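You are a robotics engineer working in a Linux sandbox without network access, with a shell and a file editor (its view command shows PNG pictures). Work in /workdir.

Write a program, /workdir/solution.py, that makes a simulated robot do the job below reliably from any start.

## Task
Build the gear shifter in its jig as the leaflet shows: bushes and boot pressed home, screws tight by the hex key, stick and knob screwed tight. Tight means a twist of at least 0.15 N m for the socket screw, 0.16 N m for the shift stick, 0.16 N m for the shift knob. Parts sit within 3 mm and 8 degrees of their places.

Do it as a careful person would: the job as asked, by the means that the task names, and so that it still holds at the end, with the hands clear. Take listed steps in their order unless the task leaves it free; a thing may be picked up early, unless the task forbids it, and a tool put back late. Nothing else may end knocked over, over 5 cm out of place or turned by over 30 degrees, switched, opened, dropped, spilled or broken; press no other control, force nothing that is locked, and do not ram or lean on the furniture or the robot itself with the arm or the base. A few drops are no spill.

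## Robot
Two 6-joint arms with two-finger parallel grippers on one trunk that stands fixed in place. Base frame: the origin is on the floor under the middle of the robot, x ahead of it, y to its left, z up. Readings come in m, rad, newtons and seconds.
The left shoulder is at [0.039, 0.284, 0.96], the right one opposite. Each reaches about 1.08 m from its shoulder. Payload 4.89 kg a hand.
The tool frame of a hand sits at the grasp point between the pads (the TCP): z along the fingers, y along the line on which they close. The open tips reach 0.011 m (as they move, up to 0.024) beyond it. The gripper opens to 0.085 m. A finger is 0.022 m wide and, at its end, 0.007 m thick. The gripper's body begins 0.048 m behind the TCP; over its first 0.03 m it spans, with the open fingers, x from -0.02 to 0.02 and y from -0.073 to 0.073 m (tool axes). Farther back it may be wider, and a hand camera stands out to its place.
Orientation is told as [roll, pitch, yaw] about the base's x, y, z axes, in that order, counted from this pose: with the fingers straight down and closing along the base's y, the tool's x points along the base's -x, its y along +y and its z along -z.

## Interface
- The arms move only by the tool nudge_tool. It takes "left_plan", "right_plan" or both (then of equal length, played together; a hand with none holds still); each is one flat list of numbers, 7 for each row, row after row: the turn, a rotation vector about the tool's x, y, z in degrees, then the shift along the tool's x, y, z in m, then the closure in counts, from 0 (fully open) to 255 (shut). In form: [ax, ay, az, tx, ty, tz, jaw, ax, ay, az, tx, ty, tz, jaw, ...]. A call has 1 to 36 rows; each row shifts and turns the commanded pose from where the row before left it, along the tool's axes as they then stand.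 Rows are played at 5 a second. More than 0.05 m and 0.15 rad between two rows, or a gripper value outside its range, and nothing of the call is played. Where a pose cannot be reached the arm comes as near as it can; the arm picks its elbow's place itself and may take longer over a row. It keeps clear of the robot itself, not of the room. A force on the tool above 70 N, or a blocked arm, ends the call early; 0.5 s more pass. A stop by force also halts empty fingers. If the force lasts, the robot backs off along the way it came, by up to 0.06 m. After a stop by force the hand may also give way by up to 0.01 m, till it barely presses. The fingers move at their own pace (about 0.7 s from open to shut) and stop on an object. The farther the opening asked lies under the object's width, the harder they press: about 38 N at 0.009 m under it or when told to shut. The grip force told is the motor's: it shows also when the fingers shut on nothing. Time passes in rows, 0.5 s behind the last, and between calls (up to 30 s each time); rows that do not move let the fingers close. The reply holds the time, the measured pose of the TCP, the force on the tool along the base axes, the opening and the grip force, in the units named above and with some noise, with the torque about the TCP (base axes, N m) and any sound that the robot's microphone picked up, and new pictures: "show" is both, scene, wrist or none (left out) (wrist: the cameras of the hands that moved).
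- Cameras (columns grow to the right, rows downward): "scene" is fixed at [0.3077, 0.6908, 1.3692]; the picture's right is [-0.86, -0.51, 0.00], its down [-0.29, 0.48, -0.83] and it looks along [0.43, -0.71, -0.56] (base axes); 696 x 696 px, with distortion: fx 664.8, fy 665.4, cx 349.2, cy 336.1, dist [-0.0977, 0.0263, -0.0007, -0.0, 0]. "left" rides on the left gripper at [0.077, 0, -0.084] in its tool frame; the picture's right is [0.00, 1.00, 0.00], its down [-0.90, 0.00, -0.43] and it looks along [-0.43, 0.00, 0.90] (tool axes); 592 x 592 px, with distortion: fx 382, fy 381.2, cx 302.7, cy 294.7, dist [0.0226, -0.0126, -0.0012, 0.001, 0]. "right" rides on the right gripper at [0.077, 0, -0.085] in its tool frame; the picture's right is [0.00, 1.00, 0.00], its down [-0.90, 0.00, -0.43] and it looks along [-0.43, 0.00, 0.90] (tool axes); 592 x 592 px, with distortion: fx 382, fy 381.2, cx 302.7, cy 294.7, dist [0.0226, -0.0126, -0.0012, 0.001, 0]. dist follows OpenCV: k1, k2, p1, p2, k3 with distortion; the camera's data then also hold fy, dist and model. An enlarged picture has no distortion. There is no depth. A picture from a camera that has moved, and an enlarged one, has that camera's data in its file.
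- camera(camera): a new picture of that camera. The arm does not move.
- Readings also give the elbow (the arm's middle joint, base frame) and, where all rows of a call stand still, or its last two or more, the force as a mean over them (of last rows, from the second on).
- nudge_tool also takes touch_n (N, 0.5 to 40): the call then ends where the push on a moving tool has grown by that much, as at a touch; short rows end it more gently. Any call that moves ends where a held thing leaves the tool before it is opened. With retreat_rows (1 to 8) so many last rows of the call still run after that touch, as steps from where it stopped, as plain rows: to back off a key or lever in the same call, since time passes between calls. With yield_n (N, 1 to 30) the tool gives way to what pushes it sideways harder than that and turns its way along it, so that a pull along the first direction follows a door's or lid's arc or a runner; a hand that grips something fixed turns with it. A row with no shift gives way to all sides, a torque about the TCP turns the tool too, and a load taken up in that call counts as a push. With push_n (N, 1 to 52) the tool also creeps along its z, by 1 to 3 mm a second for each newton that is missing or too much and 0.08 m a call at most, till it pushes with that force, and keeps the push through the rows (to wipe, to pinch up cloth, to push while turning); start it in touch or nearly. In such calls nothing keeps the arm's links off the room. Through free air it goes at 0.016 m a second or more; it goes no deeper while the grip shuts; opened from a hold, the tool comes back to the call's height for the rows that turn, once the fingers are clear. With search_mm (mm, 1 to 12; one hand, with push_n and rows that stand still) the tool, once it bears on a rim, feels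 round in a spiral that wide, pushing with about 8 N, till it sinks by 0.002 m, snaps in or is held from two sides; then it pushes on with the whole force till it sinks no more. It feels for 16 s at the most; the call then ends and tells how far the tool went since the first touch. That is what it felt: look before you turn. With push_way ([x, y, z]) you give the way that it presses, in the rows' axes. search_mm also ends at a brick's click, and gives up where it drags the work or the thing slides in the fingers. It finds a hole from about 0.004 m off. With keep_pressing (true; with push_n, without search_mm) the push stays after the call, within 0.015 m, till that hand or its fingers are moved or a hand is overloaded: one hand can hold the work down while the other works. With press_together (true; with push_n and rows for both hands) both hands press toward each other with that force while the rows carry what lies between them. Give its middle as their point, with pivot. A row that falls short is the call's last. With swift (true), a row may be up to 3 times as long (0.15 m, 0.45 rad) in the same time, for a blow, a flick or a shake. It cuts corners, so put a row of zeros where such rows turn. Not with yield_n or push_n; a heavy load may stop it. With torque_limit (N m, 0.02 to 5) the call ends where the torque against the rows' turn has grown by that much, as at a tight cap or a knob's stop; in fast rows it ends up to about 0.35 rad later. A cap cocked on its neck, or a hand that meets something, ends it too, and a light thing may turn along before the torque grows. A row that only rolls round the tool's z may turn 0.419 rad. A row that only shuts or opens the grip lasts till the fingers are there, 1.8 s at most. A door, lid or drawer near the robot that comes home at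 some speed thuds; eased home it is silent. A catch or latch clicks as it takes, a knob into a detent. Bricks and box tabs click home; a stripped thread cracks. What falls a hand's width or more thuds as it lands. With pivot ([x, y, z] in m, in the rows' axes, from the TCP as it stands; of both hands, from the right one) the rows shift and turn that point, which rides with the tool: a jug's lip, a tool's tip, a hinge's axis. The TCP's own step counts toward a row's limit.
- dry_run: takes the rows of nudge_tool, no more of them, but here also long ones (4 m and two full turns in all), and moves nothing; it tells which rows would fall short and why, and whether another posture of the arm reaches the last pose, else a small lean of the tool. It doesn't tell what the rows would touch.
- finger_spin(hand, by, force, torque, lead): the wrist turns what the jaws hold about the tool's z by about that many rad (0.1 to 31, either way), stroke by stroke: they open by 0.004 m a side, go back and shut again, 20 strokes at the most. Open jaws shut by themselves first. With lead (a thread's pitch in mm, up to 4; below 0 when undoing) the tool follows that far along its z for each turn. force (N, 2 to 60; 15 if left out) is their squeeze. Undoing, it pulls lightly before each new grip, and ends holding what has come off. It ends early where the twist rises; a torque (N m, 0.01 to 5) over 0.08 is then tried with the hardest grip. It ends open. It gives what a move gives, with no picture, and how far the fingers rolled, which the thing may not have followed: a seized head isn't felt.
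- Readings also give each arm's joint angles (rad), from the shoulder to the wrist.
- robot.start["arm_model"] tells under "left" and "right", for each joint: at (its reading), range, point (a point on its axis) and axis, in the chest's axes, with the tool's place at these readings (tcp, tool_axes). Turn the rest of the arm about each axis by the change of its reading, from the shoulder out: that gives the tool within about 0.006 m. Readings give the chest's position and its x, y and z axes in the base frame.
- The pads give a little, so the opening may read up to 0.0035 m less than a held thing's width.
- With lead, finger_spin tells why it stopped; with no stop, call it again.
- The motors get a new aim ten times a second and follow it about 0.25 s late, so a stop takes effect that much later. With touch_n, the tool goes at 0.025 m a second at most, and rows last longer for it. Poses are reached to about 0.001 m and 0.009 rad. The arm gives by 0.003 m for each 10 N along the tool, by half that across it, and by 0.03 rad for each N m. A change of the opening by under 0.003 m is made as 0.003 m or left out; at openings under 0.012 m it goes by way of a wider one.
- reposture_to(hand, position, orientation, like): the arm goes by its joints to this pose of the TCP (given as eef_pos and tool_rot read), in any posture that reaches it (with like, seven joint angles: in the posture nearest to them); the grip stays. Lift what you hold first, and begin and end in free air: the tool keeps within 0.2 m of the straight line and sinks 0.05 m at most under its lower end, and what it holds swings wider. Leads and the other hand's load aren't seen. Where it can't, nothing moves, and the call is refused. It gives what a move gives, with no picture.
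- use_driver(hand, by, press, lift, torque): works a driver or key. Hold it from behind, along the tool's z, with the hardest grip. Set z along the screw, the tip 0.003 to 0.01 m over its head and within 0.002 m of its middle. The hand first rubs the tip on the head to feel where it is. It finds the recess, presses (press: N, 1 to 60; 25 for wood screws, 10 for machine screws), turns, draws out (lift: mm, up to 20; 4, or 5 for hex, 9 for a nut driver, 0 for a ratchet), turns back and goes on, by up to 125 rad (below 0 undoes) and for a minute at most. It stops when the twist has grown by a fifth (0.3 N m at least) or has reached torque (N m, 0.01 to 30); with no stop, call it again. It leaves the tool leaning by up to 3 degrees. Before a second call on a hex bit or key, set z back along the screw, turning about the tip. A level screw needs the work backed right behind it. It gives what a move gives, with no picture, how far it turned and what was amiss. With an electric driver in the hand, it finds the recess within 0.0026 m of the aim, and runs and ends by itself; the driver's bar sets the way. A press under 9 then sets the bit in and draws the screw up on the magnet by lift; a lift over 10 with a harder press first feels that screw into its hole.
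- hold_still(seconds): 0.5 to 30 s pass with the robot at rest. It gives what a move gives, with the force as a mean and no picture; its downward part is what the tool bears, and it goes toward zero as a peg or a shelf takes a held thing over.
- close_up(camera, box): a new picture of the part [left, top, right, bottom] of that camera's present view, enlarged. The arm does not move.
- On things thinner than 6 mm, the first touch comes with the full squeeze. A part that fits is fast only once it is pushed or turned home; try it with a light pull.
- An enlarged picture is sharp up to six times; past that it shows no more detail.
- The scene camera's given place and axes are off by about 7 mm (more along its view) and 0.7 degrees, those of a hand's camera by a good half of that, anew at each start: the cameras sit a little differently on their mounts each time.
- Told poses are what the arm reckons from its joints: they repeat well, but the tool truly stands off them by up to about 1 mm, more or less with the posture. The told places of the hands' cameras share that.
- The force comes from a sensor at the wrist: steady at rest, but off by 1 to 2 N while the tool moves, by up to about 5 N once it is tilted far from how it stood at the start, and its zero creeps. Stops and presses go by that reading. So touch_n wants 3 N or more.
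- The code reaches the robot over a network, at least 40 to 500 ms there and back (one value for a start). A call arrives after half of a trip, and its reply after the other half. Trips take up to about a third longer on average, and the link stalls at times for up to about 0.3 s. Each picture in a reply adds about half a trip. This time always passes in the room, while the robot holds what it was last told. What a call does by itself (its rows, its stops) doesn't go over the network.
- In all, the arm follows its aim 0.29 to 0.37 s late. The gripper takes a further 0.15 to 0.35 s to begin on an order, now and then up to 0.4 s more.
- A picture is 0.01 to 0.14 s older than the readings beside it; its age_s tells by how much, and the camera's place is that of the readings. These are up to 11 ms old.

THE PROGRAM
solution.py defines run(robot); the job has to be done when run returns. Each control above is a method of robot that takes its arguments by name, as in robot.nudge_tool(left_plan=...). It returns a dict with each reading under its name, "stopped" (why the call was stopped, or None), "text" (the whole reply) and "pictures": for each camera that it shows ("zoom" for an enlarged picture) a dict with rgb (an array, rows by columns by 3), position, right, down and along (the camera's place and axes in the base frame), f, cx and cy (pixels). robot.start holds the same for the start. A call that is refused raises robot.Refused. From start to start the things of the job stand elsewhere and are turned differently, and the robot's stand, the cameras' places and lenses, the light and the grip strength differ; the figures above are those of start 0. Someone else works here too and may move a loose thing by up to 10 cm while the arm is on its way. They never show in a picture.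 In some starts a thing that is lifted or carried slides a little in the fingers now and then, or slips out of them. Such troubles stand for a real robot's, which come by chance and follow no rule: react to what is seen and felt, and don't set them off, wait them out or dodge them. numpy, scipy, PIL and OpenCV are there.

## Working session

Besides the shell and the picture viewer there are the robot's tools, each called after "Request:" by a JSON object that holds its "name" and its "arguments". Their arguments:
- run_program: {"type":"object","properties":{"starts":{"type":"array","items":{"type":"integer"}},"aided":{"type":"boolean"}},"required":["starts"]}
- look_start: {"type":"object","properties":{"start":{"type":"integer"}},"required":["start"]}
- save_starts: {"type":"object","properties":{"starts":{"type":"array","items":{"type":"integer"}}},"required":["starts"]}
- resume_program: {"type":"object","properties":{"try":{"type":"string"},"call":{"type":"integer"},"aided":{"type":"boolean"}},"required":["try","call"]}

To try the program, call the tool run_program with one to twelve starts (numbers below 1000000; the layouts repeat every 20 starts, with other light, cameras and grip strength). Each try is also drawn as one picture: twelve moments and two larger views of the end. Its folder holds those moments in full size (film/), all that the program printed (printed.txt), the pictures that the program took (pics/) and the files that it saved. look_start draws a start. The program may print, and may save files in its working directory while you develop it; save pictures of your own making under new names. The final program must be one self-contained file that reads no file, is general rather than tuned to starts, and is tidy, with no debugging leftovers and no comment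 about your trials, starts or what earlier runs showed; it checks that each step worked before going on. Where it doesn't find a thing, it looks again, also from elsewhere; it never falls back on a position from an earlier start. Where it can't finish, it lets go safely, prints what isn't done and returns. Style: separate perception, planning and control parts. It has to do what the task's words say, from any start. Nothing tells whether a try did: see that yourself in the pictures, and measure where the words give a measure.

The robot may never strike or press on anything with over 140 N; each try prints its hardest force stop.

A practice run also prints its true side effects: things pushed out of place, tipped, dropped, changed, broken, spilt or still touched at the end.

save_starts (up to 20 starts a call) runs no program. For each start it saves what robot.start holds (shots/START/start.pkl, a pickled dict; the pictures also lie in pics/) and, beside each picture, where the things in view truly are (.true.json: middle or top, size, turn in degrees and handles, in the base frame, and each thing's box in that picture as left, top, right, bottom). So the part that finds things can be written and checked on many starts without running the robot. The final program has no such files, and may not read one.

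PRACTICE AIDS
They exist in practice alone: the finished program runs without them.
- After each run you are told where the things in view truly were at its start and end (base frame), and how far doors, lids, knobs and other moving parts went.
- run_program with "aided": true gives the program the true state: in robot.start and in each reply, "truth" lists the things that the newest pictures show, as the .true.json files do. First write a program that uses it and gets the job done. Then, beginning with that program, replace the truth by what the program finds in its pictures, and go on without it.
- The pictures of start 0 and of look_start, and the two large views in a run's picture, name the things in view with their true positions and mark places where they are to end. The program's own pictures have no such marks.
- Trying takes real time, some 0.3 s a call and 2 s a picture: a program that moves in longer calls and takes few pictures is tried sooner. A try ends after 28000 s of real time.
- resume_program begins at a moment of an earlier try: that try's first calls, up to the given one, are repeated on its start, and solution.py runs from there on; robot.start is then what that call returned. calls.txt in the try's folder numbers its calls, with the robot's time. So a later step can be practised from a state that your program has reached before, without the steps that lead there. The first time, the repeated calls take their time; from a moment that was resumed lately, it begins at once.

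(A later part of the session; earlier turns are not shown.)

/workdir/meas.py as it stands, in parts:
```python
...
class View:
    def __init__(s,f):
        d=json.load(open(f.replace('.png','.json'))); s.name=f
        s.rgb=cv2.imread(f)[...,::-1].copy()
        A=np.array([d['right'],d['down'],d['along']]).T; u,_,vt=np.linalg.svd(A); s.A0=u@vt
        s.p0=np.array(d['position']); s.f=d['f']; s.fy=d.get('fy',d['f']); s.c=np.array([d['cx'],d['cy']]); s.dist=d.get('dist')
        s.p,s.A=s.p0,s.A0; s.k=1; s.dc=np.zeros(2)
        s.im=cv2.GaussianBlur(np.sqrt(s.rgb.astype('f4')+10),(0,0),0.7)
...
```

View /workdir/view/b.png

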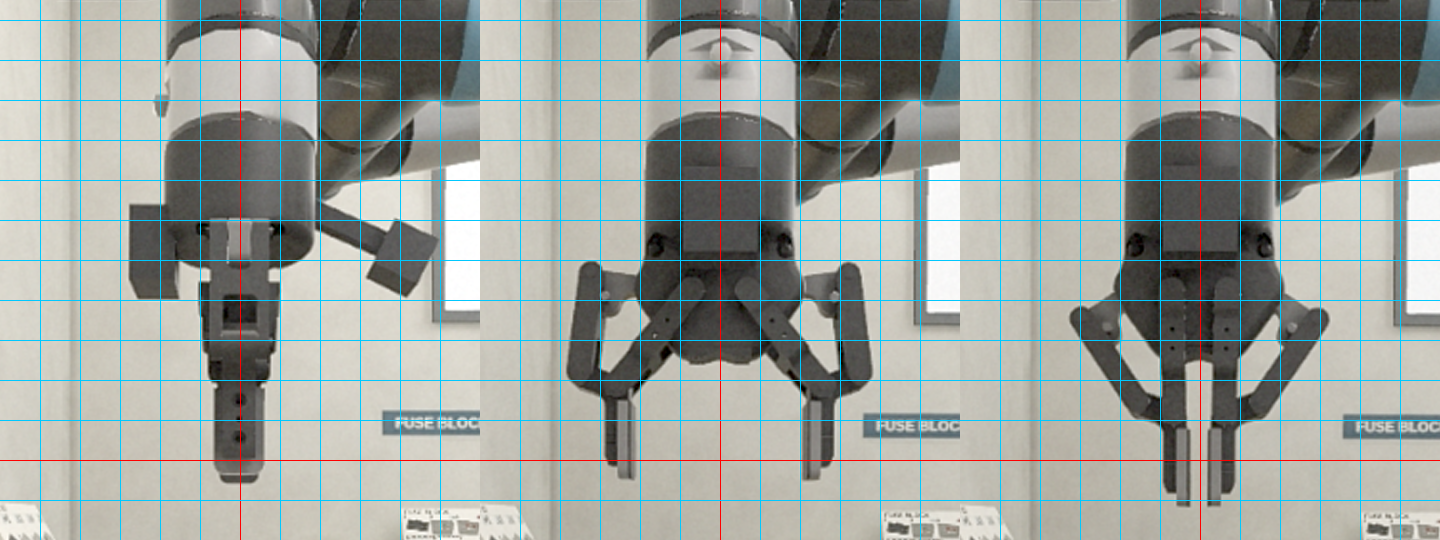

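```bash
cd /workdir
mkdir -p src; cat > build.sh <<'E'
#!/bin/sh
cd /workdir; cat src/*.py > core.py; python3 -m py_compile core.py
E
chmod +x build.sh
cat > src/10_geometry.py <<'E'
"""Builds the gear shifter in its jig, step by step as the leaflet shows.

The file has five parts: geometry, the shapes of the things, perception, planning, control,
and at the end the job that ties them together. Lengths are in m, except in the tables of
shapes, which are in mm. A pose is a 4 x 4 matrix; a thing's origin is the middle of its foot.
"""
import functools

import cv2
import numpy as np
from scipy.spatial import ConvexHull
from scipy.spatial.transform import Rotation

cv2.setNumThreads(1)

# ======================================================================================
# Geometry
# ======================================================================================

MM = 0.001
DEG = np.pi / 180
UP = np.array([0.0, 0.0, 1.0])
FINGERS_DOWN = np.diag([-1.0, 1.0, -1.0])


class Trouble(Exception):
    """A step that could not be done."""


def make_pose(place=(0, 0, 0), axes=None):
    pose = np.eye(4)
    pose[:3, 3] = place
    if axes is not None:
        pose[:3, :3] = axes
    return pose


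def turn(vector):
    return Rotation.from_rotvec(vector).as_matrix()


def turn_vector(axes):
    return Rotation.from_matrix(axes).as_rotvec()


def upright(place, yaw=0.0):
    c, s = np.cos(yaw), np.sin(yaw)
    return make_pose(place, [[c, -s, 0], [s, c, 0], [0, 0, 1]])


def inverse(pose):
    return make_pose(-pose[:3, :3].T @ pose[:3, 3], pose[:3, :3].T)


def apply(pose, points):
    return np.asarray(points) @ pose[:3, :3].T + pose[:3, 3]


def shifted(pose, shift):
    return make_pose(pose[:3, 3] + shift, pose[:3, :3])


def turned_about(pose, point, vector):
    axes = turn(vector)
    return make_pose(point + axes @ (pose[:3, 3] - point), axes @ pose[:3, :3])


def unit(vector):
    return vector / np.maximum(np.linalg.norm(vector, axis=-1, keepdims=True), 1e-12)


def wrap(angle, period=2 * np.pi):
    return (angle + period / 2) % period - period / 2


def yaw_of(pose):
    return np.arctan2(pose[1, 0], pose[0, 0])


def tilt_of(pose):
    return np.arccos(np.clip(pose[2, 2], -1, 1))


def tool_pose(place, angles):
    """The pose for a TCP place and the robot's roll, pitch and yaw."""
    return make_pose(place, Rotation.from_euler("xyz", angles).as_matrix() @ FINGERS_DOWN)


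def tool_angles(pose):
    return Rotation.from_matrix(pose[:3, :3] @ FINGERS_DOWN).as_euler("xyz")


E
cat > src/20_shapes.py <<'E'
# ======================================================================================
# The shapes of the things
# ======================================================================================


class Solid:
    """A convex piece of a thing: it hides what lies behind it and stands in the hand's way."""

    def __init__(self, corners):
        self.corners = np.asarray(corners, float) * MM
        self.planes = np.unique(ConvexHull(self.corners).equations.round(7), axis=0)
        self.middle = (self.corners.min(0) + self.corners.max(0)) / 2
        self.radius = np.linalg.norm(self.corners - self.middle, axis=1).max()

    def hides(self, points, eye, growth):
        sight = eye - points
        along = np.clip(((self.middle - points) * sight).sum(1) / (sight * sight).sum(1), 0, 1)
        near = np.linalg.norm(points + along[:, None] * sight - self.middle, axis=1) < self.radius + growth
        if near.any():
            gap = growth - points[near] @ self.planes[:, :3].T - self.planes[:, 3]
            rate = sight[near] @ self.planes[:, :3].T
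            crossing = gap / np.where(np.abs(rate) < 1e-12, 1e-12, rate)
            enters = np.where(rate <= -1e-12, crossing, 0).max(1)
            leaves = np.where(rate > -1e-12, crossing, 1).min(1)
            near[near] = enters < leaves
        return near


def ring_points(radius, z, count, x=0.0, y=0.0):
    angle = (np.arange(count) + 0.5) * 2 * np.pi / count
    return np.stack([x + radius * np.cos(angle), y + radius * np.sin(angle), np.full(count, float(z))], 1)


def box_corners(xs, ys, zs):
    return np.array([(x, y, z) for x in xs for y in ys for z in zs], float)


class Shape:
    """The edges that a camera sees of a thing, and the solids that it fills. Built in mm."""

    SPACING = 1.6

    def __init__(self, paint):
        self.paint = paint
        self.solids, self.cones, self.pebbles = [], [], []
        self.edges = np.zeros((0, 7))

    def add_edges(self, points, tangents, sunk):
        """Each row: a point, its edge's direction, and how deep it lies in a hole."""
        rows = np.column_stack([points * MM, tangents, np.full(len(points), sunk * MM)])
        self.edges = np.vstack([self.edges, rows])
        return self

    def circle(self, radius, z, x=0.0, y=0.0, sunk=0.0):
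        count = int(np.clip(2 * np.pi * radius / self.SPACING, 14, 44))
        return self.add_edges(ring_points(radius, z, count, x, y), np.cross(UP, ring_points(1, 0, count)), sunk)

    def line(self, start, end, sunk=0.0):
        start, way = np.array(start, float), np.subtract(end, start)
        count = int(np.clip(np.linalg.norm(way) / self.SPACING, 6, 20))
        share = (np.arange(count)[:, None] + 0.5) / count
        return self.add_edges(start + share * way, np.tile(unit(way), (count, 1)), sunk)

    def rectangle(self, half_x, half_y, z, corner, x=0.0, y=0.0, sunk=0.0):
        for side in (-1, 1):
            self.line((x - half_x + corner, y + side * half_y, z), (x + half_x - corner, y + side * half_y, z), sunk)
            self.line((x + side * half_x, y - half_y + corner, z), (x + side * half_x, y + half_y - corner, z), sunk)
        return self

    def hole(self, radius, z, x=0.0, y=0.0, chamfer=1.0):
        self.circle(radius + chamfer, z, x, y)
        return self.circle(radius, z - chamfer, x, y, sunk=chamfer) if chamfer else self

    def slab(self, half_x, half_y, low, high, corner, x=0.0, y=0.0, chamfer=0.0, foot=True):
        arcs = ring_points(corner, 0, 12)
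        plan = arcs + np.sign(arcs) * [half_x - corner, half_y - corner, 0] + [x, y, 0]
        self.solids.append(Solid(np.vstack([plan + low * UP, plan + high * UP])))
        self.rectangle(half_x, half_y, high - chamfer, corner, x, y)
        if chamfer:
            self.rectangle(half_x - chamfer, half_y - chamfer, high, corner, x, y)
        return self.rectangle(half_x, half_y, low, corner, x, y) if foot else self

    def lathe(self, *profile, foot=True):
        """A round body from its outline of (radius, height), going up."""
        for radius, z in profile[0 if foot else 1:]:
            self.circle(radius, z)
        for (r0, z0), (r1, z1) in zip(profile, profile[1:]):
            if z1 - z0 > 2:
                self.cones.append(np.array([r0, z0, r1, z1]) * MM)
            if z1 > z0:
                self.solids.append(Solid(np.vstack([ring_points(r0, z0, 16), ring_points(r1, z1, 16)])))
        return self

    def pebble(self, radius, z, core=(0, 0, 0)):
        """A ball, or with a core a box with rounded edges."""
        self.pebbles.append((radius * MM, z * MM * UP, np.array(core) * MM))
        skin = np.vstack([ring_points(np.cos(a), np.sin(a), 12) for a in np.linspace(-1.3, 1.3, 6)])
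        self.solids.append(Solid(skin * radius + np.sign(skin) * core + z * UP))
        return self

    def six_holes(self, z, screw_radius):
        for x, y in PIN_PLACES:
            self.hole(4.2, z, x, y)
        for x, y in SCREW_PLACES:
            self.hole(screw_radius, z, x, y)
        return self

    @functools.cached_property
    def corners(self):
        return np.vstack([solid.corners for solid in self.solids])

    @functools.cached_property
    def middle(self):
        return (self.corners.min(0) + self.corners.max(0)) / 2

    @functools.cached_property
    def height(self):
        return self.corners[:, 2].max()

    def outline(self, eye):
        """The fixed edges and the silhouettes as they are from the eye, in the thing's axes."""
        rows = [self.edges]
        for r0, z0, r1, z1 in self.cones:
            cosine = (r0 + (eye[2] - z0) * (r1 - r0) / (z1 - z0)) / max(np.hypot(eye[0], eye[1]), 1e-9)
            share = np.linspace(0.1, 0.9, int(np.clip((z1 - z0) / (self.SPACING * MM), 3, 20)))[:, None]
            for side in (-1, 1) if abs(cosine) < 1 else ():
                angle = np.arctan2(eye[1], eye[0]) + side * np.arccos(cosine)
                out = np.array([np.cos(angle), np.sin(angle), 0])
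                way = out * (r1 - r0) + UP * (z1 - z0)
                rows.append(np.hstack([out * r0 + UP * z0 + share * way, 0 * share + unit(way), 0 * share]))
        for radius, middle, core in self.pebbles:
            sight = unit(eye - middle)
            across = unit(np.cross(sight, [1, 0.01, 0.02]))
            out = ring_points(1, 0, 40)[:, :2] @ [across, np.cross(sight, across)]
            centres = middle + np.sign(out) * core
            sights = eye - centres
            sine = radius / np.linalg.norm(sights, axis=1, keepdims=True)
            sights = unit(sights)
            out = unit(out - sights * (out * sights).sum(1, keepdims=True))
            rim = centres + radius * (out * np.sqrt(1 - sine ** 2) + sights * sine)
            rows.append(np.hstack([rim, np.cross(out, sights), 0 * sine]))
            share = np.linspace(0.05, 0.95, 20)[:, None]
            for start, way in zip(rim, np.roll(rim, -1, axis=0) - rim):
                if np.linalg.norm(way) > 20 * MM:
                    rows.append(np.hstack([start + share * way, 0 * share + unit(way), 0 * share]))
        return np.vstack(rows)


PIN_PLACES = ((-32, 0), (32, 0))
SCREW_PLACES = ((-32, -17), (32, 17), (-32, 17), (32, -17))
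BUSH_PLACES = ((-66, 0), (66, 0))
BENCH_HEIGHT = 0.74
JIG_HEIGHT = 42 * MM      # from the bench to the top of the base, which is the jig's origin
HOLDER_HEIGHT = 34 * MM   # the same for the wooden holder


def jig_shape():
    shape = Shape("steel blue").slab(122, 66, -42, -34, 8, foot=False)
    shape.solids += [Solid(box_corners((-55, 55), (-50, 50), (-34, -26))),
                     Solid(box_corners((-96, 96), (-22, 22), (-34, -26)))]
    shape.slab(85, 40, -34, -22, 14, chamfer=1, foot=False).slab(42, 28, -22, 0, 7, chamfer=0.8, foot=False)
    shape.six_holes(0, 4.1).hole(18.2, 0).rectangle(6.35, 3.85, -5, 0.5, sunk=5)
    for x, y in BUSH_PLACES:
        shape.hole(9.1, -22, x, y)
    for x, y, z in box_corners((-110, 110), (-54, 54), (-28.5,)):
        shape.circle(2, z, x, y)
    return shape


def lever_shape():
    shape = Shape("metal").slab(6, 3.5, 0, 19, 0.3).pebble(13, 30)
    for x, y, _ in box_corners((-6, 6), (-3.5, 3.5), (0,)):
        shape.line((x, y, 1), (x, y, 18))
    return shape.lathe((7, 41), (7, 88.2), (6.3, 89), (4.8, 89), (4.8, 99.2), (3, 101), foot=False)


SHAPES = {
    "jig": jig_shape(),
    "holder": Shape("wood").slab(120, 82, -34, 0, 8, x=-42.5, y=6).rectangle(6.5, 4, 0, 0.5, x=-130.5, y=60),
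    "pin": Shape("metal").lathe((3, 0), (4, 1.3), (4, 44.7), (3, 46)),
    "bush": Shape("yellow").lathe((8, 0), (9, 1.5), (9, 11), (13, 11), (13, 20.2), (12.2, 21)).hole(4, 21, chamfer=0),
    "cup": Shape("white").lathe((18, 0), (18, 15)).hole(13.85, 15, chamfer=0),
    "lever": lever_shape(),
    "cap": Shape("blue").lathe((18, 0), (18, 14.2), (17.2, 15)).hole(7.5, 15, chamfer=0),
    "ring": Shape("brass").lathe((17, 0), (17, 5.3), (16.3, 6)).hole(7.5, 6, chamfer=0.7),
    "collar": Shape("red").slab(42, 28, 0, 31, 7, chamfer=0.8).six_holes(31, 4.4).hole(18.5, 31),
    "plate": Shape("metal").slab(42, 28, 0, 8, 7, chamfer=0.8).six_holes(8, 4.4)
                           .lathe((15, 8), (15, 12.8), (13.8, 14)).hole(10, 14, chamfer=0),
    "screw": Shape("black").lathe((3, 0), (3.9, 1), (3.9, 45), (6.5, 45), (6.5, 52.4), (5.9, 53)),
    "boot": Shape("black").lathe((21, 0), (21, 9), (17, 12.5), (18.5, 15), (12.5, 17.5), (14.5, 21), (10.5, 25))
                          .hole(7.6, 25, chamfer=0),
    "stick": Shape("black").lathe((13, 0), (13, 20), (9, 28), (9, 72), (4.8, 72), (4.8, 83), (4, 84)),
    "knob": Shape("white").pebble(24, 22),
    "key": Shape("orange").lathe((3.2, 0), (3.2, 121)).pebble(7, 132, core=(35, 2, 4)),
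    "leaflet": Shape("white"),
}
SHAPES["leaflet"].solids += [
    Solid(box_corners((x, 200), (-260, 260), (0, 1.5 * x + 15))) for x in range(0, 200, 10)]

# What stands in the holder, and where its foot is in the holder's axes.
HOLDER_STOCK = (
    ("pin", (-137.5, 4, -30)), ("pin", (-102.5, 4, -30)), ("bush", (-127.5, -48, -11)), ("bush", (-77.5, -48, -11)),
    ("screw", (-52.5, 0, -30)), ("screw", (-17.5, 0, -30)), ("screw", (17.5, 0, -30)), ("screw", (52.5, 0, -30)),
    ("ring", (12.5, -48, 8)), ("stick", (-72.5, 60, 0)), ("knob", (-12.5, 58, 0)), ("key", (45.5, 60, -30)),
)
LOOSE_KINDS = ("collar", "cap", "cup", "boot", "plate", "lever")


class Thing:
    """A thing at a pose. What stands in it or on it (its riders) moves with it."""

    def __init__(self, kind, pose):
        self.kind, self.shape = kind, SHAPES[kind]
        self.local, self.carrier, self.riders = pose, None, []

    @property
    def pose(self):
        return self.local if self.carrier is None else self.carrier.pose @ self.local

    @pose.setter
    def pose(self, pose):
        self.local = pose if self.carrier is None else inverse(self.carrier.pose) @ pose

    @property
    def middle(self):
        return apply(self.pose, self.shape.middle)

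    def ride_on(self, carrier):
        pose = self.pose
        if self.carrier is not None:
            self.carrier.riders.remove(self)
        self.carrier = carrier
        if carrier is not None:
            carrier.riders.append(self)
        self.pose = pose

    def family(self):
        return [self] + self.riders


def stocked_holder(pose):
    holder = Thing("holder", pose)
    for kind, place in HOLDER_STOCK:
        Thing(kind, pose @ upright(np.array(place) * MM)).ride_on(holder)
    return holder


# The gripper, in its tool frame.
CAMERA_MOUNT = make_pose((0.077, 0, -0.0843), turn([0, -25.45 * DEG, 0]) @ turn([0, 0, 90 * DEG]))
FULL_OPENING = 85.1 * MM
PAD_HALF_WIDTH = 11 * MM


def fingertip(opening):
    """How far the fingertips reach beyond the TCP; they swing forward as they close."""
    return np.sqrt(57.5 ** 2 - (opening / MM / 2 - 5.6) ** 2) * MM - 33 * MM


@functools.lru_cache(maxsize=64)
def gripper_blocks(opening_mm):
    """The gripper as blocks of eight corners each, in mm; the first four are the fingers."""
    inner, tip = opening_mm / 2, fingertip(opening_mm * MM) / MM

    def prism(half_x, *plan):
        return np.array([(x, y, z) for x in (-half_x, half_x) for y, z in plan], float)

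    elbow = -72 - opening_mm / 4
    fingers = [prism(11, (inner, tip - 38), (inner, tip), (inner + 7.5, tip - 38), (inner + 7.5, tip)),
               prism(11, (inner + 7, tip - 40), (inner + 7, tip - 7), (inner + 14.5, tip - 40), (inner + 14.5, tip - 7))]
    links = [prism(14, (inner + 2, tip - 56), (inner + 2, tip - 38), (inner + 33, tip - 62), (inner + 33, tip - 47)),
             prism(13, (52, elbow - 6), (inner + 18, tip - 52), (72, elbow - 4), (inner + 33, tip - 50)),
             prism(20, (7, -86), (inner + 2, tip - 44), (20, -90), (inner + 18, tip - 50))]
    body = [prism(17, (-42, -90), (-20, -49), (42, -90), (20, -49)),
            box_corners((-36, 36), (-36, 36), (-200, -96)), box_corners((-58, 58), (-58, 58), (-290, -195)),
            box_corners((-56, -30), (-18, 18), (-128, -82)), box_corners((62, 100), (-16, 16), (-122, -82))]
    return [block * (1, side, 1) for block in fingers + links for side in (-1, 1)] + body


@functools.lru_cache(maxsize=64)
def gripper_solids(opening_mm):
    """The parts of the gripper that its own camera may have in view."""
    return [Solid(block) for block in gripper_blocks(opening_mm)[:11]]


@functools.lru_cache(maxsize=64)
def gripper_skin(opening_mm):
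    """Points all over the gripper, the closer together the nearer they are to the tips."""
    points = []
    for number, block in enumerate(gripper_blocks(opening_mm)):
        spacing = 5 if number < 4 else 10 if block[:, 2].max() > -90 else 30
        grid = block.reshape(2, 2, 2, 3)
        skin = np.ones((1, 1, 1), bool)
        for axis in range(3):
            count = int(np.linalg.norm(np.diff(grid, axis=axis), axis=-1).max() / spacing) + 2
            share = np.linspace(0, 1, count).reshape([-1 if a == axis else 1 for a in range(4)])
            grid = np.take(grid, [0], axis) * (1 - share) + np.take(grid, [1], axis) * share
            skin = skin & (share[..., 0] > 0) & (share[..., 0] < 1)
        points.append(grid[~skin])
    return np.vstack(points) * MM


E
cat > src/30_perception.py <<'E'
# ======================================================================================
# Perception
# ======================================================================================


class View:
    """A picture without distortion, and the pose of its camera."""

    def __init__(self, picture, correction=np.eye(4), hand=None, opening=FULL_OPENING):
        left, _, right = np.linalg.svd(np.column_stack([picture[key] for key in ("right", "down", "along")]))
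        self.told = make_pose(picture["position"], left @ right)
        self.correction, self.hand, self.opening = correction, hand, opening
        self.f, self.centre = float(picture["f"]), np.array([picture["cx"], picture["cy"]], float)
        self.rgb = np.ascontiguousarray(picture["rgb"], np.uint8)
        if picture.get("dist") is not None:
            lens = np.array([[self.f, 0, self.centre[0]], [0, self.f, self.centre[1]], [0, 0, 1]])
            real = lens.copy()
            real[1, 1] = picture.get("fy", self.f)
            maps = cv2.initUndistortRectifyMap(real, np.array(picture["dist"], float), None, lens,
                                               self.rgb.shape[1::-1], cv2.CV_32FC1)
            self.rgb = cv2.remap(self.rgb, *maps, cv2.INTER_CUBIC, borderMode=cv2.BORDER_REPLICATE)
        self.size = np.array(self.rgb.shape[1::-1])
        self.fields = {}

    @property
    def camera(self):
        return self.told @ self.correction

    @property
    def tool(self):
        return self.told @ inverse(CAMERA_MOUNT)

    def project(self, points, camera=None):
        local = apply(inverse(self.camera if camera is None else camera), points)
        return self.centre + self.f * local[..., :2] / np.maximum(local[..., 2:], 1e-3)

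    def rays(self, pixels):
        flat = (np.asarray(pixels, float) - self.centre) / self.f
        return np.concatenate([flat, np.ones_like(flat[..., :1])], -1) @ self.camera[:3, :3].T

    def on_plane(self, pixels, z):
        rays, eye = self.rays(pixels), self.camera[:3, 3]
        return eye + rays * (z - eye[2]) / np.minimum(rays[..., 2:], -1e-3)

    def pixel_size(self, point):
        return apply(inverse(self.camera), point)[..., 2] / self.f

    def shows(self, pixels, border=3):
        return ((pixels >= border) & (pixels < self.size - border)).all(-1)

    @functools.cached_property
    def tones(self):
        """The picture with its dark parts opened up, scaled so that its grain is about 1."""
        tones = cv2.GaussianBlur(np.sqrt(self.rgb.astype(np.float32) + 8), (0, 0), 0.8)
        grain = np.median(np.linalg.norm(tones[::3, 1::3] - tones[::3, :-1:3], axis=2))
        return tones / np.float32(np.clip(grain, 0.03, 0.2))

    def edge_field(self, shrink):
        """Where there are edges and which way they run, as complex numbers of doubled angle."""
        if shrink not in self.fields:
            tones = cv2.resize(self.tones, None, fx=1 / shrink, fy=1 / shrink, interpolation=cv2.INTER_AREA)
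            slope = (cv2.Sobel(tones, -1, 1, 0) + 1j * cv2.Sobel(tones, -1, 0, 1)) / 8
            field = (slope * slope).sum(2)
            field /= np.abs(field) + 9 * shrink
            self.fields[shrink] = (cv2.GaussianBlur(field.real, (0, 0), 0.7)
                                   + 1j * cv2.GaussianBlur(field.imag, (0, 0), 0.7)).astype(np.complex64)
        return self.fields[shrink]

    def cover(self, pose, solids, mask=None):
        """A mask of the pixels that these solids cover."""
        mask = np.zeros(self.rgb.shape[:2], np.uint8) if mask is None else mask
        for solid in solids:
            pixels = np.clip(self.project(apply(pose, solid.corners)), -4000, 4000)
            cv2.fillConvexPoly(mask, cv2.convexHull(pixels.round().astype(np.int32)), 1)
        return mask

    def fingers(self):
        return gripper_solids(round(self.opening / MM)) if self.hand else []


def visible_edges(view, things, others=()):
    """The points and directions of the edges of these things that the view should show."""
    eye, points, tangents, probes = view.camera[:3, 3], [], [], []
    for thing in things:
        rows = thing.shape.outline(apply(inverse(thing.pose), eye))
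        points.append(apply(thing.pose, rows[:, :3]))
        tangents.append(rows[:, 3:6] @ thing.pose[:3, :3].T)
        probes.append(points[-1] + rows[:, 6:] * thing.pose[:3, 2])
    points, tangents, probes = np.vstack(points), np.vstack(tangents), np.vstack(probes)
    seen = np.flatnonzero(view.shows(view.project(points)))
    screens = [(thing.pose, thing.shape.solids, -0.3 * MM) for thing in things]
    screens += [(thing.pose, thing.shape.solids, -0.3 * MM) for thing in others
                if thing not in things and thing.kind != "leaflet"]
    for pose, solids, growth in screens + [(view.tool, view.fingers(), 1.0 * MM)]:
        local, local_eye = apply(inverse(pose), probes[seen]), apply(inverse(pose), eye)
        hidden = np.zeros(len(seen), bool)
        for solid in solids:
            hidden |= solid.hides(local, local_eye, growth)
        seen = seen[~hidden]
    return points[seen], tangents[seen]


def edge_normals(view, points, tangents):
    pixels = view.project(points)
    return pixels, unit(view.project(points + 0.1 * MM * tangents) - pixels)[:, ::-1] * (-1, 1)


def match_outline(view, thing, reach, others=(), grain=0.0):
    """Slides a thing's outline over the picture. Returns the best score and its shift in pixels."""
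    points, tangents = visible_edges(view, thing.family(), others)
    if len(points) < 20:
        return 0.0, np.zeros(2)
    every = len(points) // 300 + 1
    pixels, normals = edge_normals(view, points[::every], tangents[::every])
    size = view.pixel_size(thing.middle)
    shrink = int(np.clip(max(grain, reach / 30) / size, 1, 6))
    field, span = view.edge_field(shrink), int(np.clip(reach / size / shrink, 1, 60))
    field = np.pad(field, span + 1)
    total = np.zeros((2 * span + 1, 2 * span + 1), np.complex64)
    weights = ((normals[:, 0] - 1j * normals[:, 1]) ** 2).astype(np.complex64)
    for (u, v), weight in zip(((pixels + 0.5) / shrink + 0.5).round().astype(int), weights):
        total += weight * field[v:v + 2 * span + 1, u:u + 2 * span + 1]
    v, u = np.unravel_index(total.real.argmax(), total.shape)
    return total.real[v, u] / (len(pixels) + 15), (np.array([u, v]) - span) * shrink


def search(view, thing, poses, reach, others=(), grain=0.0, level=True):
    """Tries a thing near each of the poses and leaves it at the best. Returns the score.

    With level it slides on its own height, else across the line of sight.
    """
    best_score, best_pose = -1.0, thing.pose
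    for pose in poses:
        thing.pose = pose
        score, shift = match_outline(view, thing, reach, others, grain)
        if score > best_score:
            middle = thing.middle
            if level:
                way = view.on_plane(view.project(middle) + shift, middle[2]) - middle
            else:
                way = view.camera[:3, :2] @ shift * view.pixel_size(middle)
            best_score, best_pose = score, shifted(pose, way)
    thing.pose = best_pose
    return best_score


def nearest_edges(view, points, tangents, spread):
    """For each model point the picture's edge beside it: pixel, normal, and trust from 0 to 1."""
    pixels, normals = edge_normals(view, points, tangents)
    steps = np.linspace(-3 * spread, 3 * spread, int(24 * min(spread, 2)) + 1)

    def tones(offset):
        where = (pixels[:, None] + normals[:, None] * (steps[:, None] + offset)).astype(np.float32)
        return cv2.remap(view.tones, where[..., 0], where[..., 1], cv2.INTER_CUBIC, borderMode=cv2.BORDER_REPLICATE)

    slope = np.linalg.norm(tones(0.5) - tones(-0.5), axis=2)
    peak = np.zeros(slope.shape, bool)
    peak[:, 1:-1] = (slope[:, 1:-1] >= slope[:, :-2]) & (slope[:, 1:-1] > slope[:, 2:])
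    trust = peak * np.tanh(slope / 5) ** 2 * np.exp(-0.5 * (steps / spread) ** 2)
    return pixels + normals * steps[trust.argmax(1), None], normals, trust.max(1)


def refine(views, thing, slack, others=(), axes=np.eye(3), camera_slack=None, spreads=(3, 2, 1.5, 1), expected=None):
    """Draws a thing onto the edges in the views. Returns the share of its edges that were found.

    slack tells how far it may be from the expected pose: three shifts in mm and three turns in
    degrees, along the given axes. With camera_slack the views' common correction is fitted too.
    """
    origin = thing.pose if expected is None else expected
    pivot = apply(origin, thing.shape.middle)
    scale = np.tile([MM] * 3 + [DEG] * 3, 2) * np.maximum(np.append(slack, camera_slack or [0] * 6), 1e-6)
    count = 12 if camera_slack else 6

    def placed(x):
        x = x * scale
        return shifted(turned_about(origin, pivot, axes @ x[3:6]), axes @ x[:3])

    def corrected(x):
        return make_pose(x[6:9] * scale[6:9], turn(x[9:] * scale[9:]))

    def state(pose, correction):
        change = np.append(axes.T @ (apply(pose, thing.shape.middle) - pivot),
                           axes.T @ turn_vector(pose[:3, :3] @ origin[:3, :3].T))
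        return np.concatenate([change, correction[:3, 3], turn_vector(correction[:3, :3])]) / scale

    x, support = state(thing.pose, views[0].correction), 0.0
    for spread in spreads:
        findings = []
        for view in views:
            points, tangents = visible_edges(view, thing.family(), others)
            if len(points) >= 8:
                findings.append((view, apply(inverse(thing.pose), points), *nearest_edges(view, points, tangents, spread),
                                 np.maximum(view.pixel_size(points) / (0.15 * MM), 0.3) ** -1))
        if not findings:
            return 0.0
        trust = np.concatenate([finding[4] for finding in findings])
        sharpness = np.minimum(np.concatenate([finding[5] for finding in findings]), 1.0)

        def misses(x):
            pose = placed(x)
            return np.concatenate([
                ((view.project(apply(pose, local), view.told @ corrected(x) if camera_slack else None) - pixels)
                 * normals).sum(1) for view, local, pixels, normals, _, _ in findings])

        miss = misses(x)
        slopes = np.column_stack([(misses(x + 0.01 * step) - miss) / 0.01 for step in np.eye(12)[:count]])
        change = np.zeros(count)
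        for _ in range(4):
            left = miss + slopes @ change
            weight = trust * sharpness ** 0 / (1 + (2 * left / spread) ** 2) / max(spread, 1) ** 2
            change = -np.linalg.solve(slopes.T @ (slopes * weight[:, None]) + np.eye(count),
                                      slopes.T @ (weight * miss) + x[:count])
        x[:count] += change
        thing.pose, support = placed(x), trust.sum() / (len(trust) + 10)
        for view in views if camera_slack else ():
            view.correction = corrected(x)
    return support


E
./build.sh; python3 - <<'E'
import time,sys; sys.path.insert(0,'/workdir'); t=time.time()
import core; print(time.time()-t, core.CAMERA_MOUNT.round(3), len(core.gripper_skin(30)), core.fingertip(.0851),core.fingertip(.008), {k:len(s.edges) for k,s in core.SHAPES.items()})
E
```

```text
0.5830855369567871 [[ 0.    -0.903 -0.43   0.077]
 [ 1.     0.     0.     0.   ]
 [ 0.    -0.43   0.903 -0.084]
 [ 0.     0.     0.     1.   ]] 1644 0.011056185717785424 0.02447773481966735 {'jig': 934, 'holder': 186, 'pin': 58, 'bush': 248, 'cup': 132, 'lever': 193, 'cap': 161, 'ring': 193, 'collar': 552, 'plate': 635, 'screw': 117, 'boot': 334, 'stick': 209, 'knob': 0, 'key': 28, 'leaflet': 0}
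```

```bash
cd /workdir && ls -la . src && cat build.sh && cat src/10_geometry.py
```

```text
.:
total 128
drwxr-xr-x  9 agent agent  4096 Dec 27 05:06 .
drwxr-xr-x 22 root  root   4096 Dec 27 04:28 ..
drwxr-xr-x  2 agent agent  4096 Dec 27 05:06 __pycache__
-rw-r--r--  1 agent agent  1573 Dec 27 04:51 base.pkl
-rwxr-xr-x  1 agent agent    77 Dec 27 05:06 build.sh
-rw-r--r--  1 agent agent 27483 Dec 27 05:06 core.py
-rw-r--r--  1 agent agent  2149 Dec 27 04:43 devlib.py
-rw-r--r--  1 agent agent  1485 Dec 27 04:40 jigs.py
-rw-r--r--  1 agent agent   973 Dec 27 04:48 m1.py
-rw-r--r--  1 agent agent  2093 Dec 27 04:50 m2.py
-rw-r--r--  1 agent agent  2976 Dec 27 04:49 m3.py
-rw-r--r--  1 agent agent  1727 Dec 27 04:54 m4.py
-rw-r--r--  1 agent agent  3943 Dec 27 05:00 m5.py
-rw-r--r--  1 agent agent  1139 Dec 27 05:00 m6.py
-rw-r--r--  1 agent agent  5817 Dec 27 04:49 meas.py
-rw-r--r--  1 agent agent   575 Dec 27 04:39 montage.py
drwxr-xr-x  2 agent agent  4096 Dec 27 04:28 pics
drwxr-xr-x  8 agent agent  4096 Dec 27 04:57 runs
drwxr-xr-x 22 agent agent  4096 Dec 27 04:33 shots
-rw-r--r--  1 agent agent   498 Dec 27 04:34 showtruth.py
-rw-r--r--  1 agent agent  1469 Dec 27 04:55 solution.py
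drwxr-xr-x  2 agent agent  4096 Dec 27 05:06 src
drwxr-xr-x  3 agent agent  4096 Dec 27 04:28 start0
drwxr-xr-x  2 agent agent  4096 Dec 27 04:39 view

src:
total 40
drwxr-xr-x 2 agent agent  4096 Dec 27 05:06 .
drwxr-xr-x 9 agent agent  4096 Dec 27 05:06 ..
-rw-r--r-- 1 agent agent  2345 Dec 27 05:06 10_geometry.py
-rw-r--r-- 1 agent agent 14221 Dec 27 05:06 20_shapes.py
-rw-r--r-- 1 agent agent 10917 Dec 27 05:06 30_perception.py
#!/bin/sh
cd /workdir; cat src/*.py > core.py; python3 -m py_compile core.py
"""Builds the gear shifter in its jig, step by step as the leaflet shows.

The file has five parts: geometry, the shapes of the things, perception, planning, control,
and at the end the job that ties them together. Lengths are in m, except in the tables of
shapes, which are in mm. A pose is a 4 x 4 matrix; a thing's origin is the middle of its foot.
"""
import functools

import cv2
import numpy as np
from scipy.spatial import ConvexHull
from scipy.spatial.transform import Rotation

cv2.setNumThreads(1)

# ======================================================================================
# Geometry
# ======================================================================================

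MM = 0.001
DEG = np.pi / 180
UP = np.array([0.0, 0.0, 1.0])
FINGERS_DOWN = np.diag([-1.0, 1.0, -1.0])


class Trouble(Exception):
    """A step that could not be done."""


def make_pose(place=(0, 0, 0), axes=None):
    pose = np.eye(4)
    pose[:3, 3] = place
    if axes is not None:
        pose[:3, :3] = axes
    return pose


def turn(vector):
    return Rotation.from_rotvec(vector).as_matrix()


def turn_vector(axes):
    return Rotation.from_matrix(axes).as_rotvec()


def upright(place, yaw=0.0):
    c, s = np.cos(yaw), np.sin(yaw)
    return make_pose(place, [[c, -s, 0], [s, c, 0], [0, 0, 1]])


def inverse(pose):
    return make_pose(-pose[:3, :3].T @ pose[:3, 3], pose[:3, :3].T)


def apply(pose, points):
    return np.asarray(points) @ pose[:3, :3].T + pose[:3, 3]


def shifted(pose, shift):
    return make_pose(pose[:3, 3] + shift, pose[:3, :3])


def turned_about(pose, point, vector):
    axes = turn(vector)
    return make_pose(point + axes @ (pose[:3, 3] - point), axes @ pose[:3, :3])


def unit(vector):
    return vector / np.maximum(np.linalg.norm(vector, axis=-1, keepdims=True), 1e-12)


def wrap(angle, period=2 * np.pi):
    return (angle + period / 2) % period - period / 2


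def yaw_of(pose):
    return np.arctan2(pose[1, 0], pose[0, 0])


def tilt_of(pose):
    return np.arccos(np.clip(pose[2, 2], -1, 1))


def tool_pose(place, angles):
    """The pose for a TCP place and the robot's roll, pitch and yaw."""
    return make_pose(place, Rotation.from_euler("xyz", angles).as_matrix() @ FINGERS_DOWN)


def tool_angles(pose):
    return Rotation.from_matrix(pose[:3, :3] @ FINGERS_DOWN).as_euler("xyz")
```

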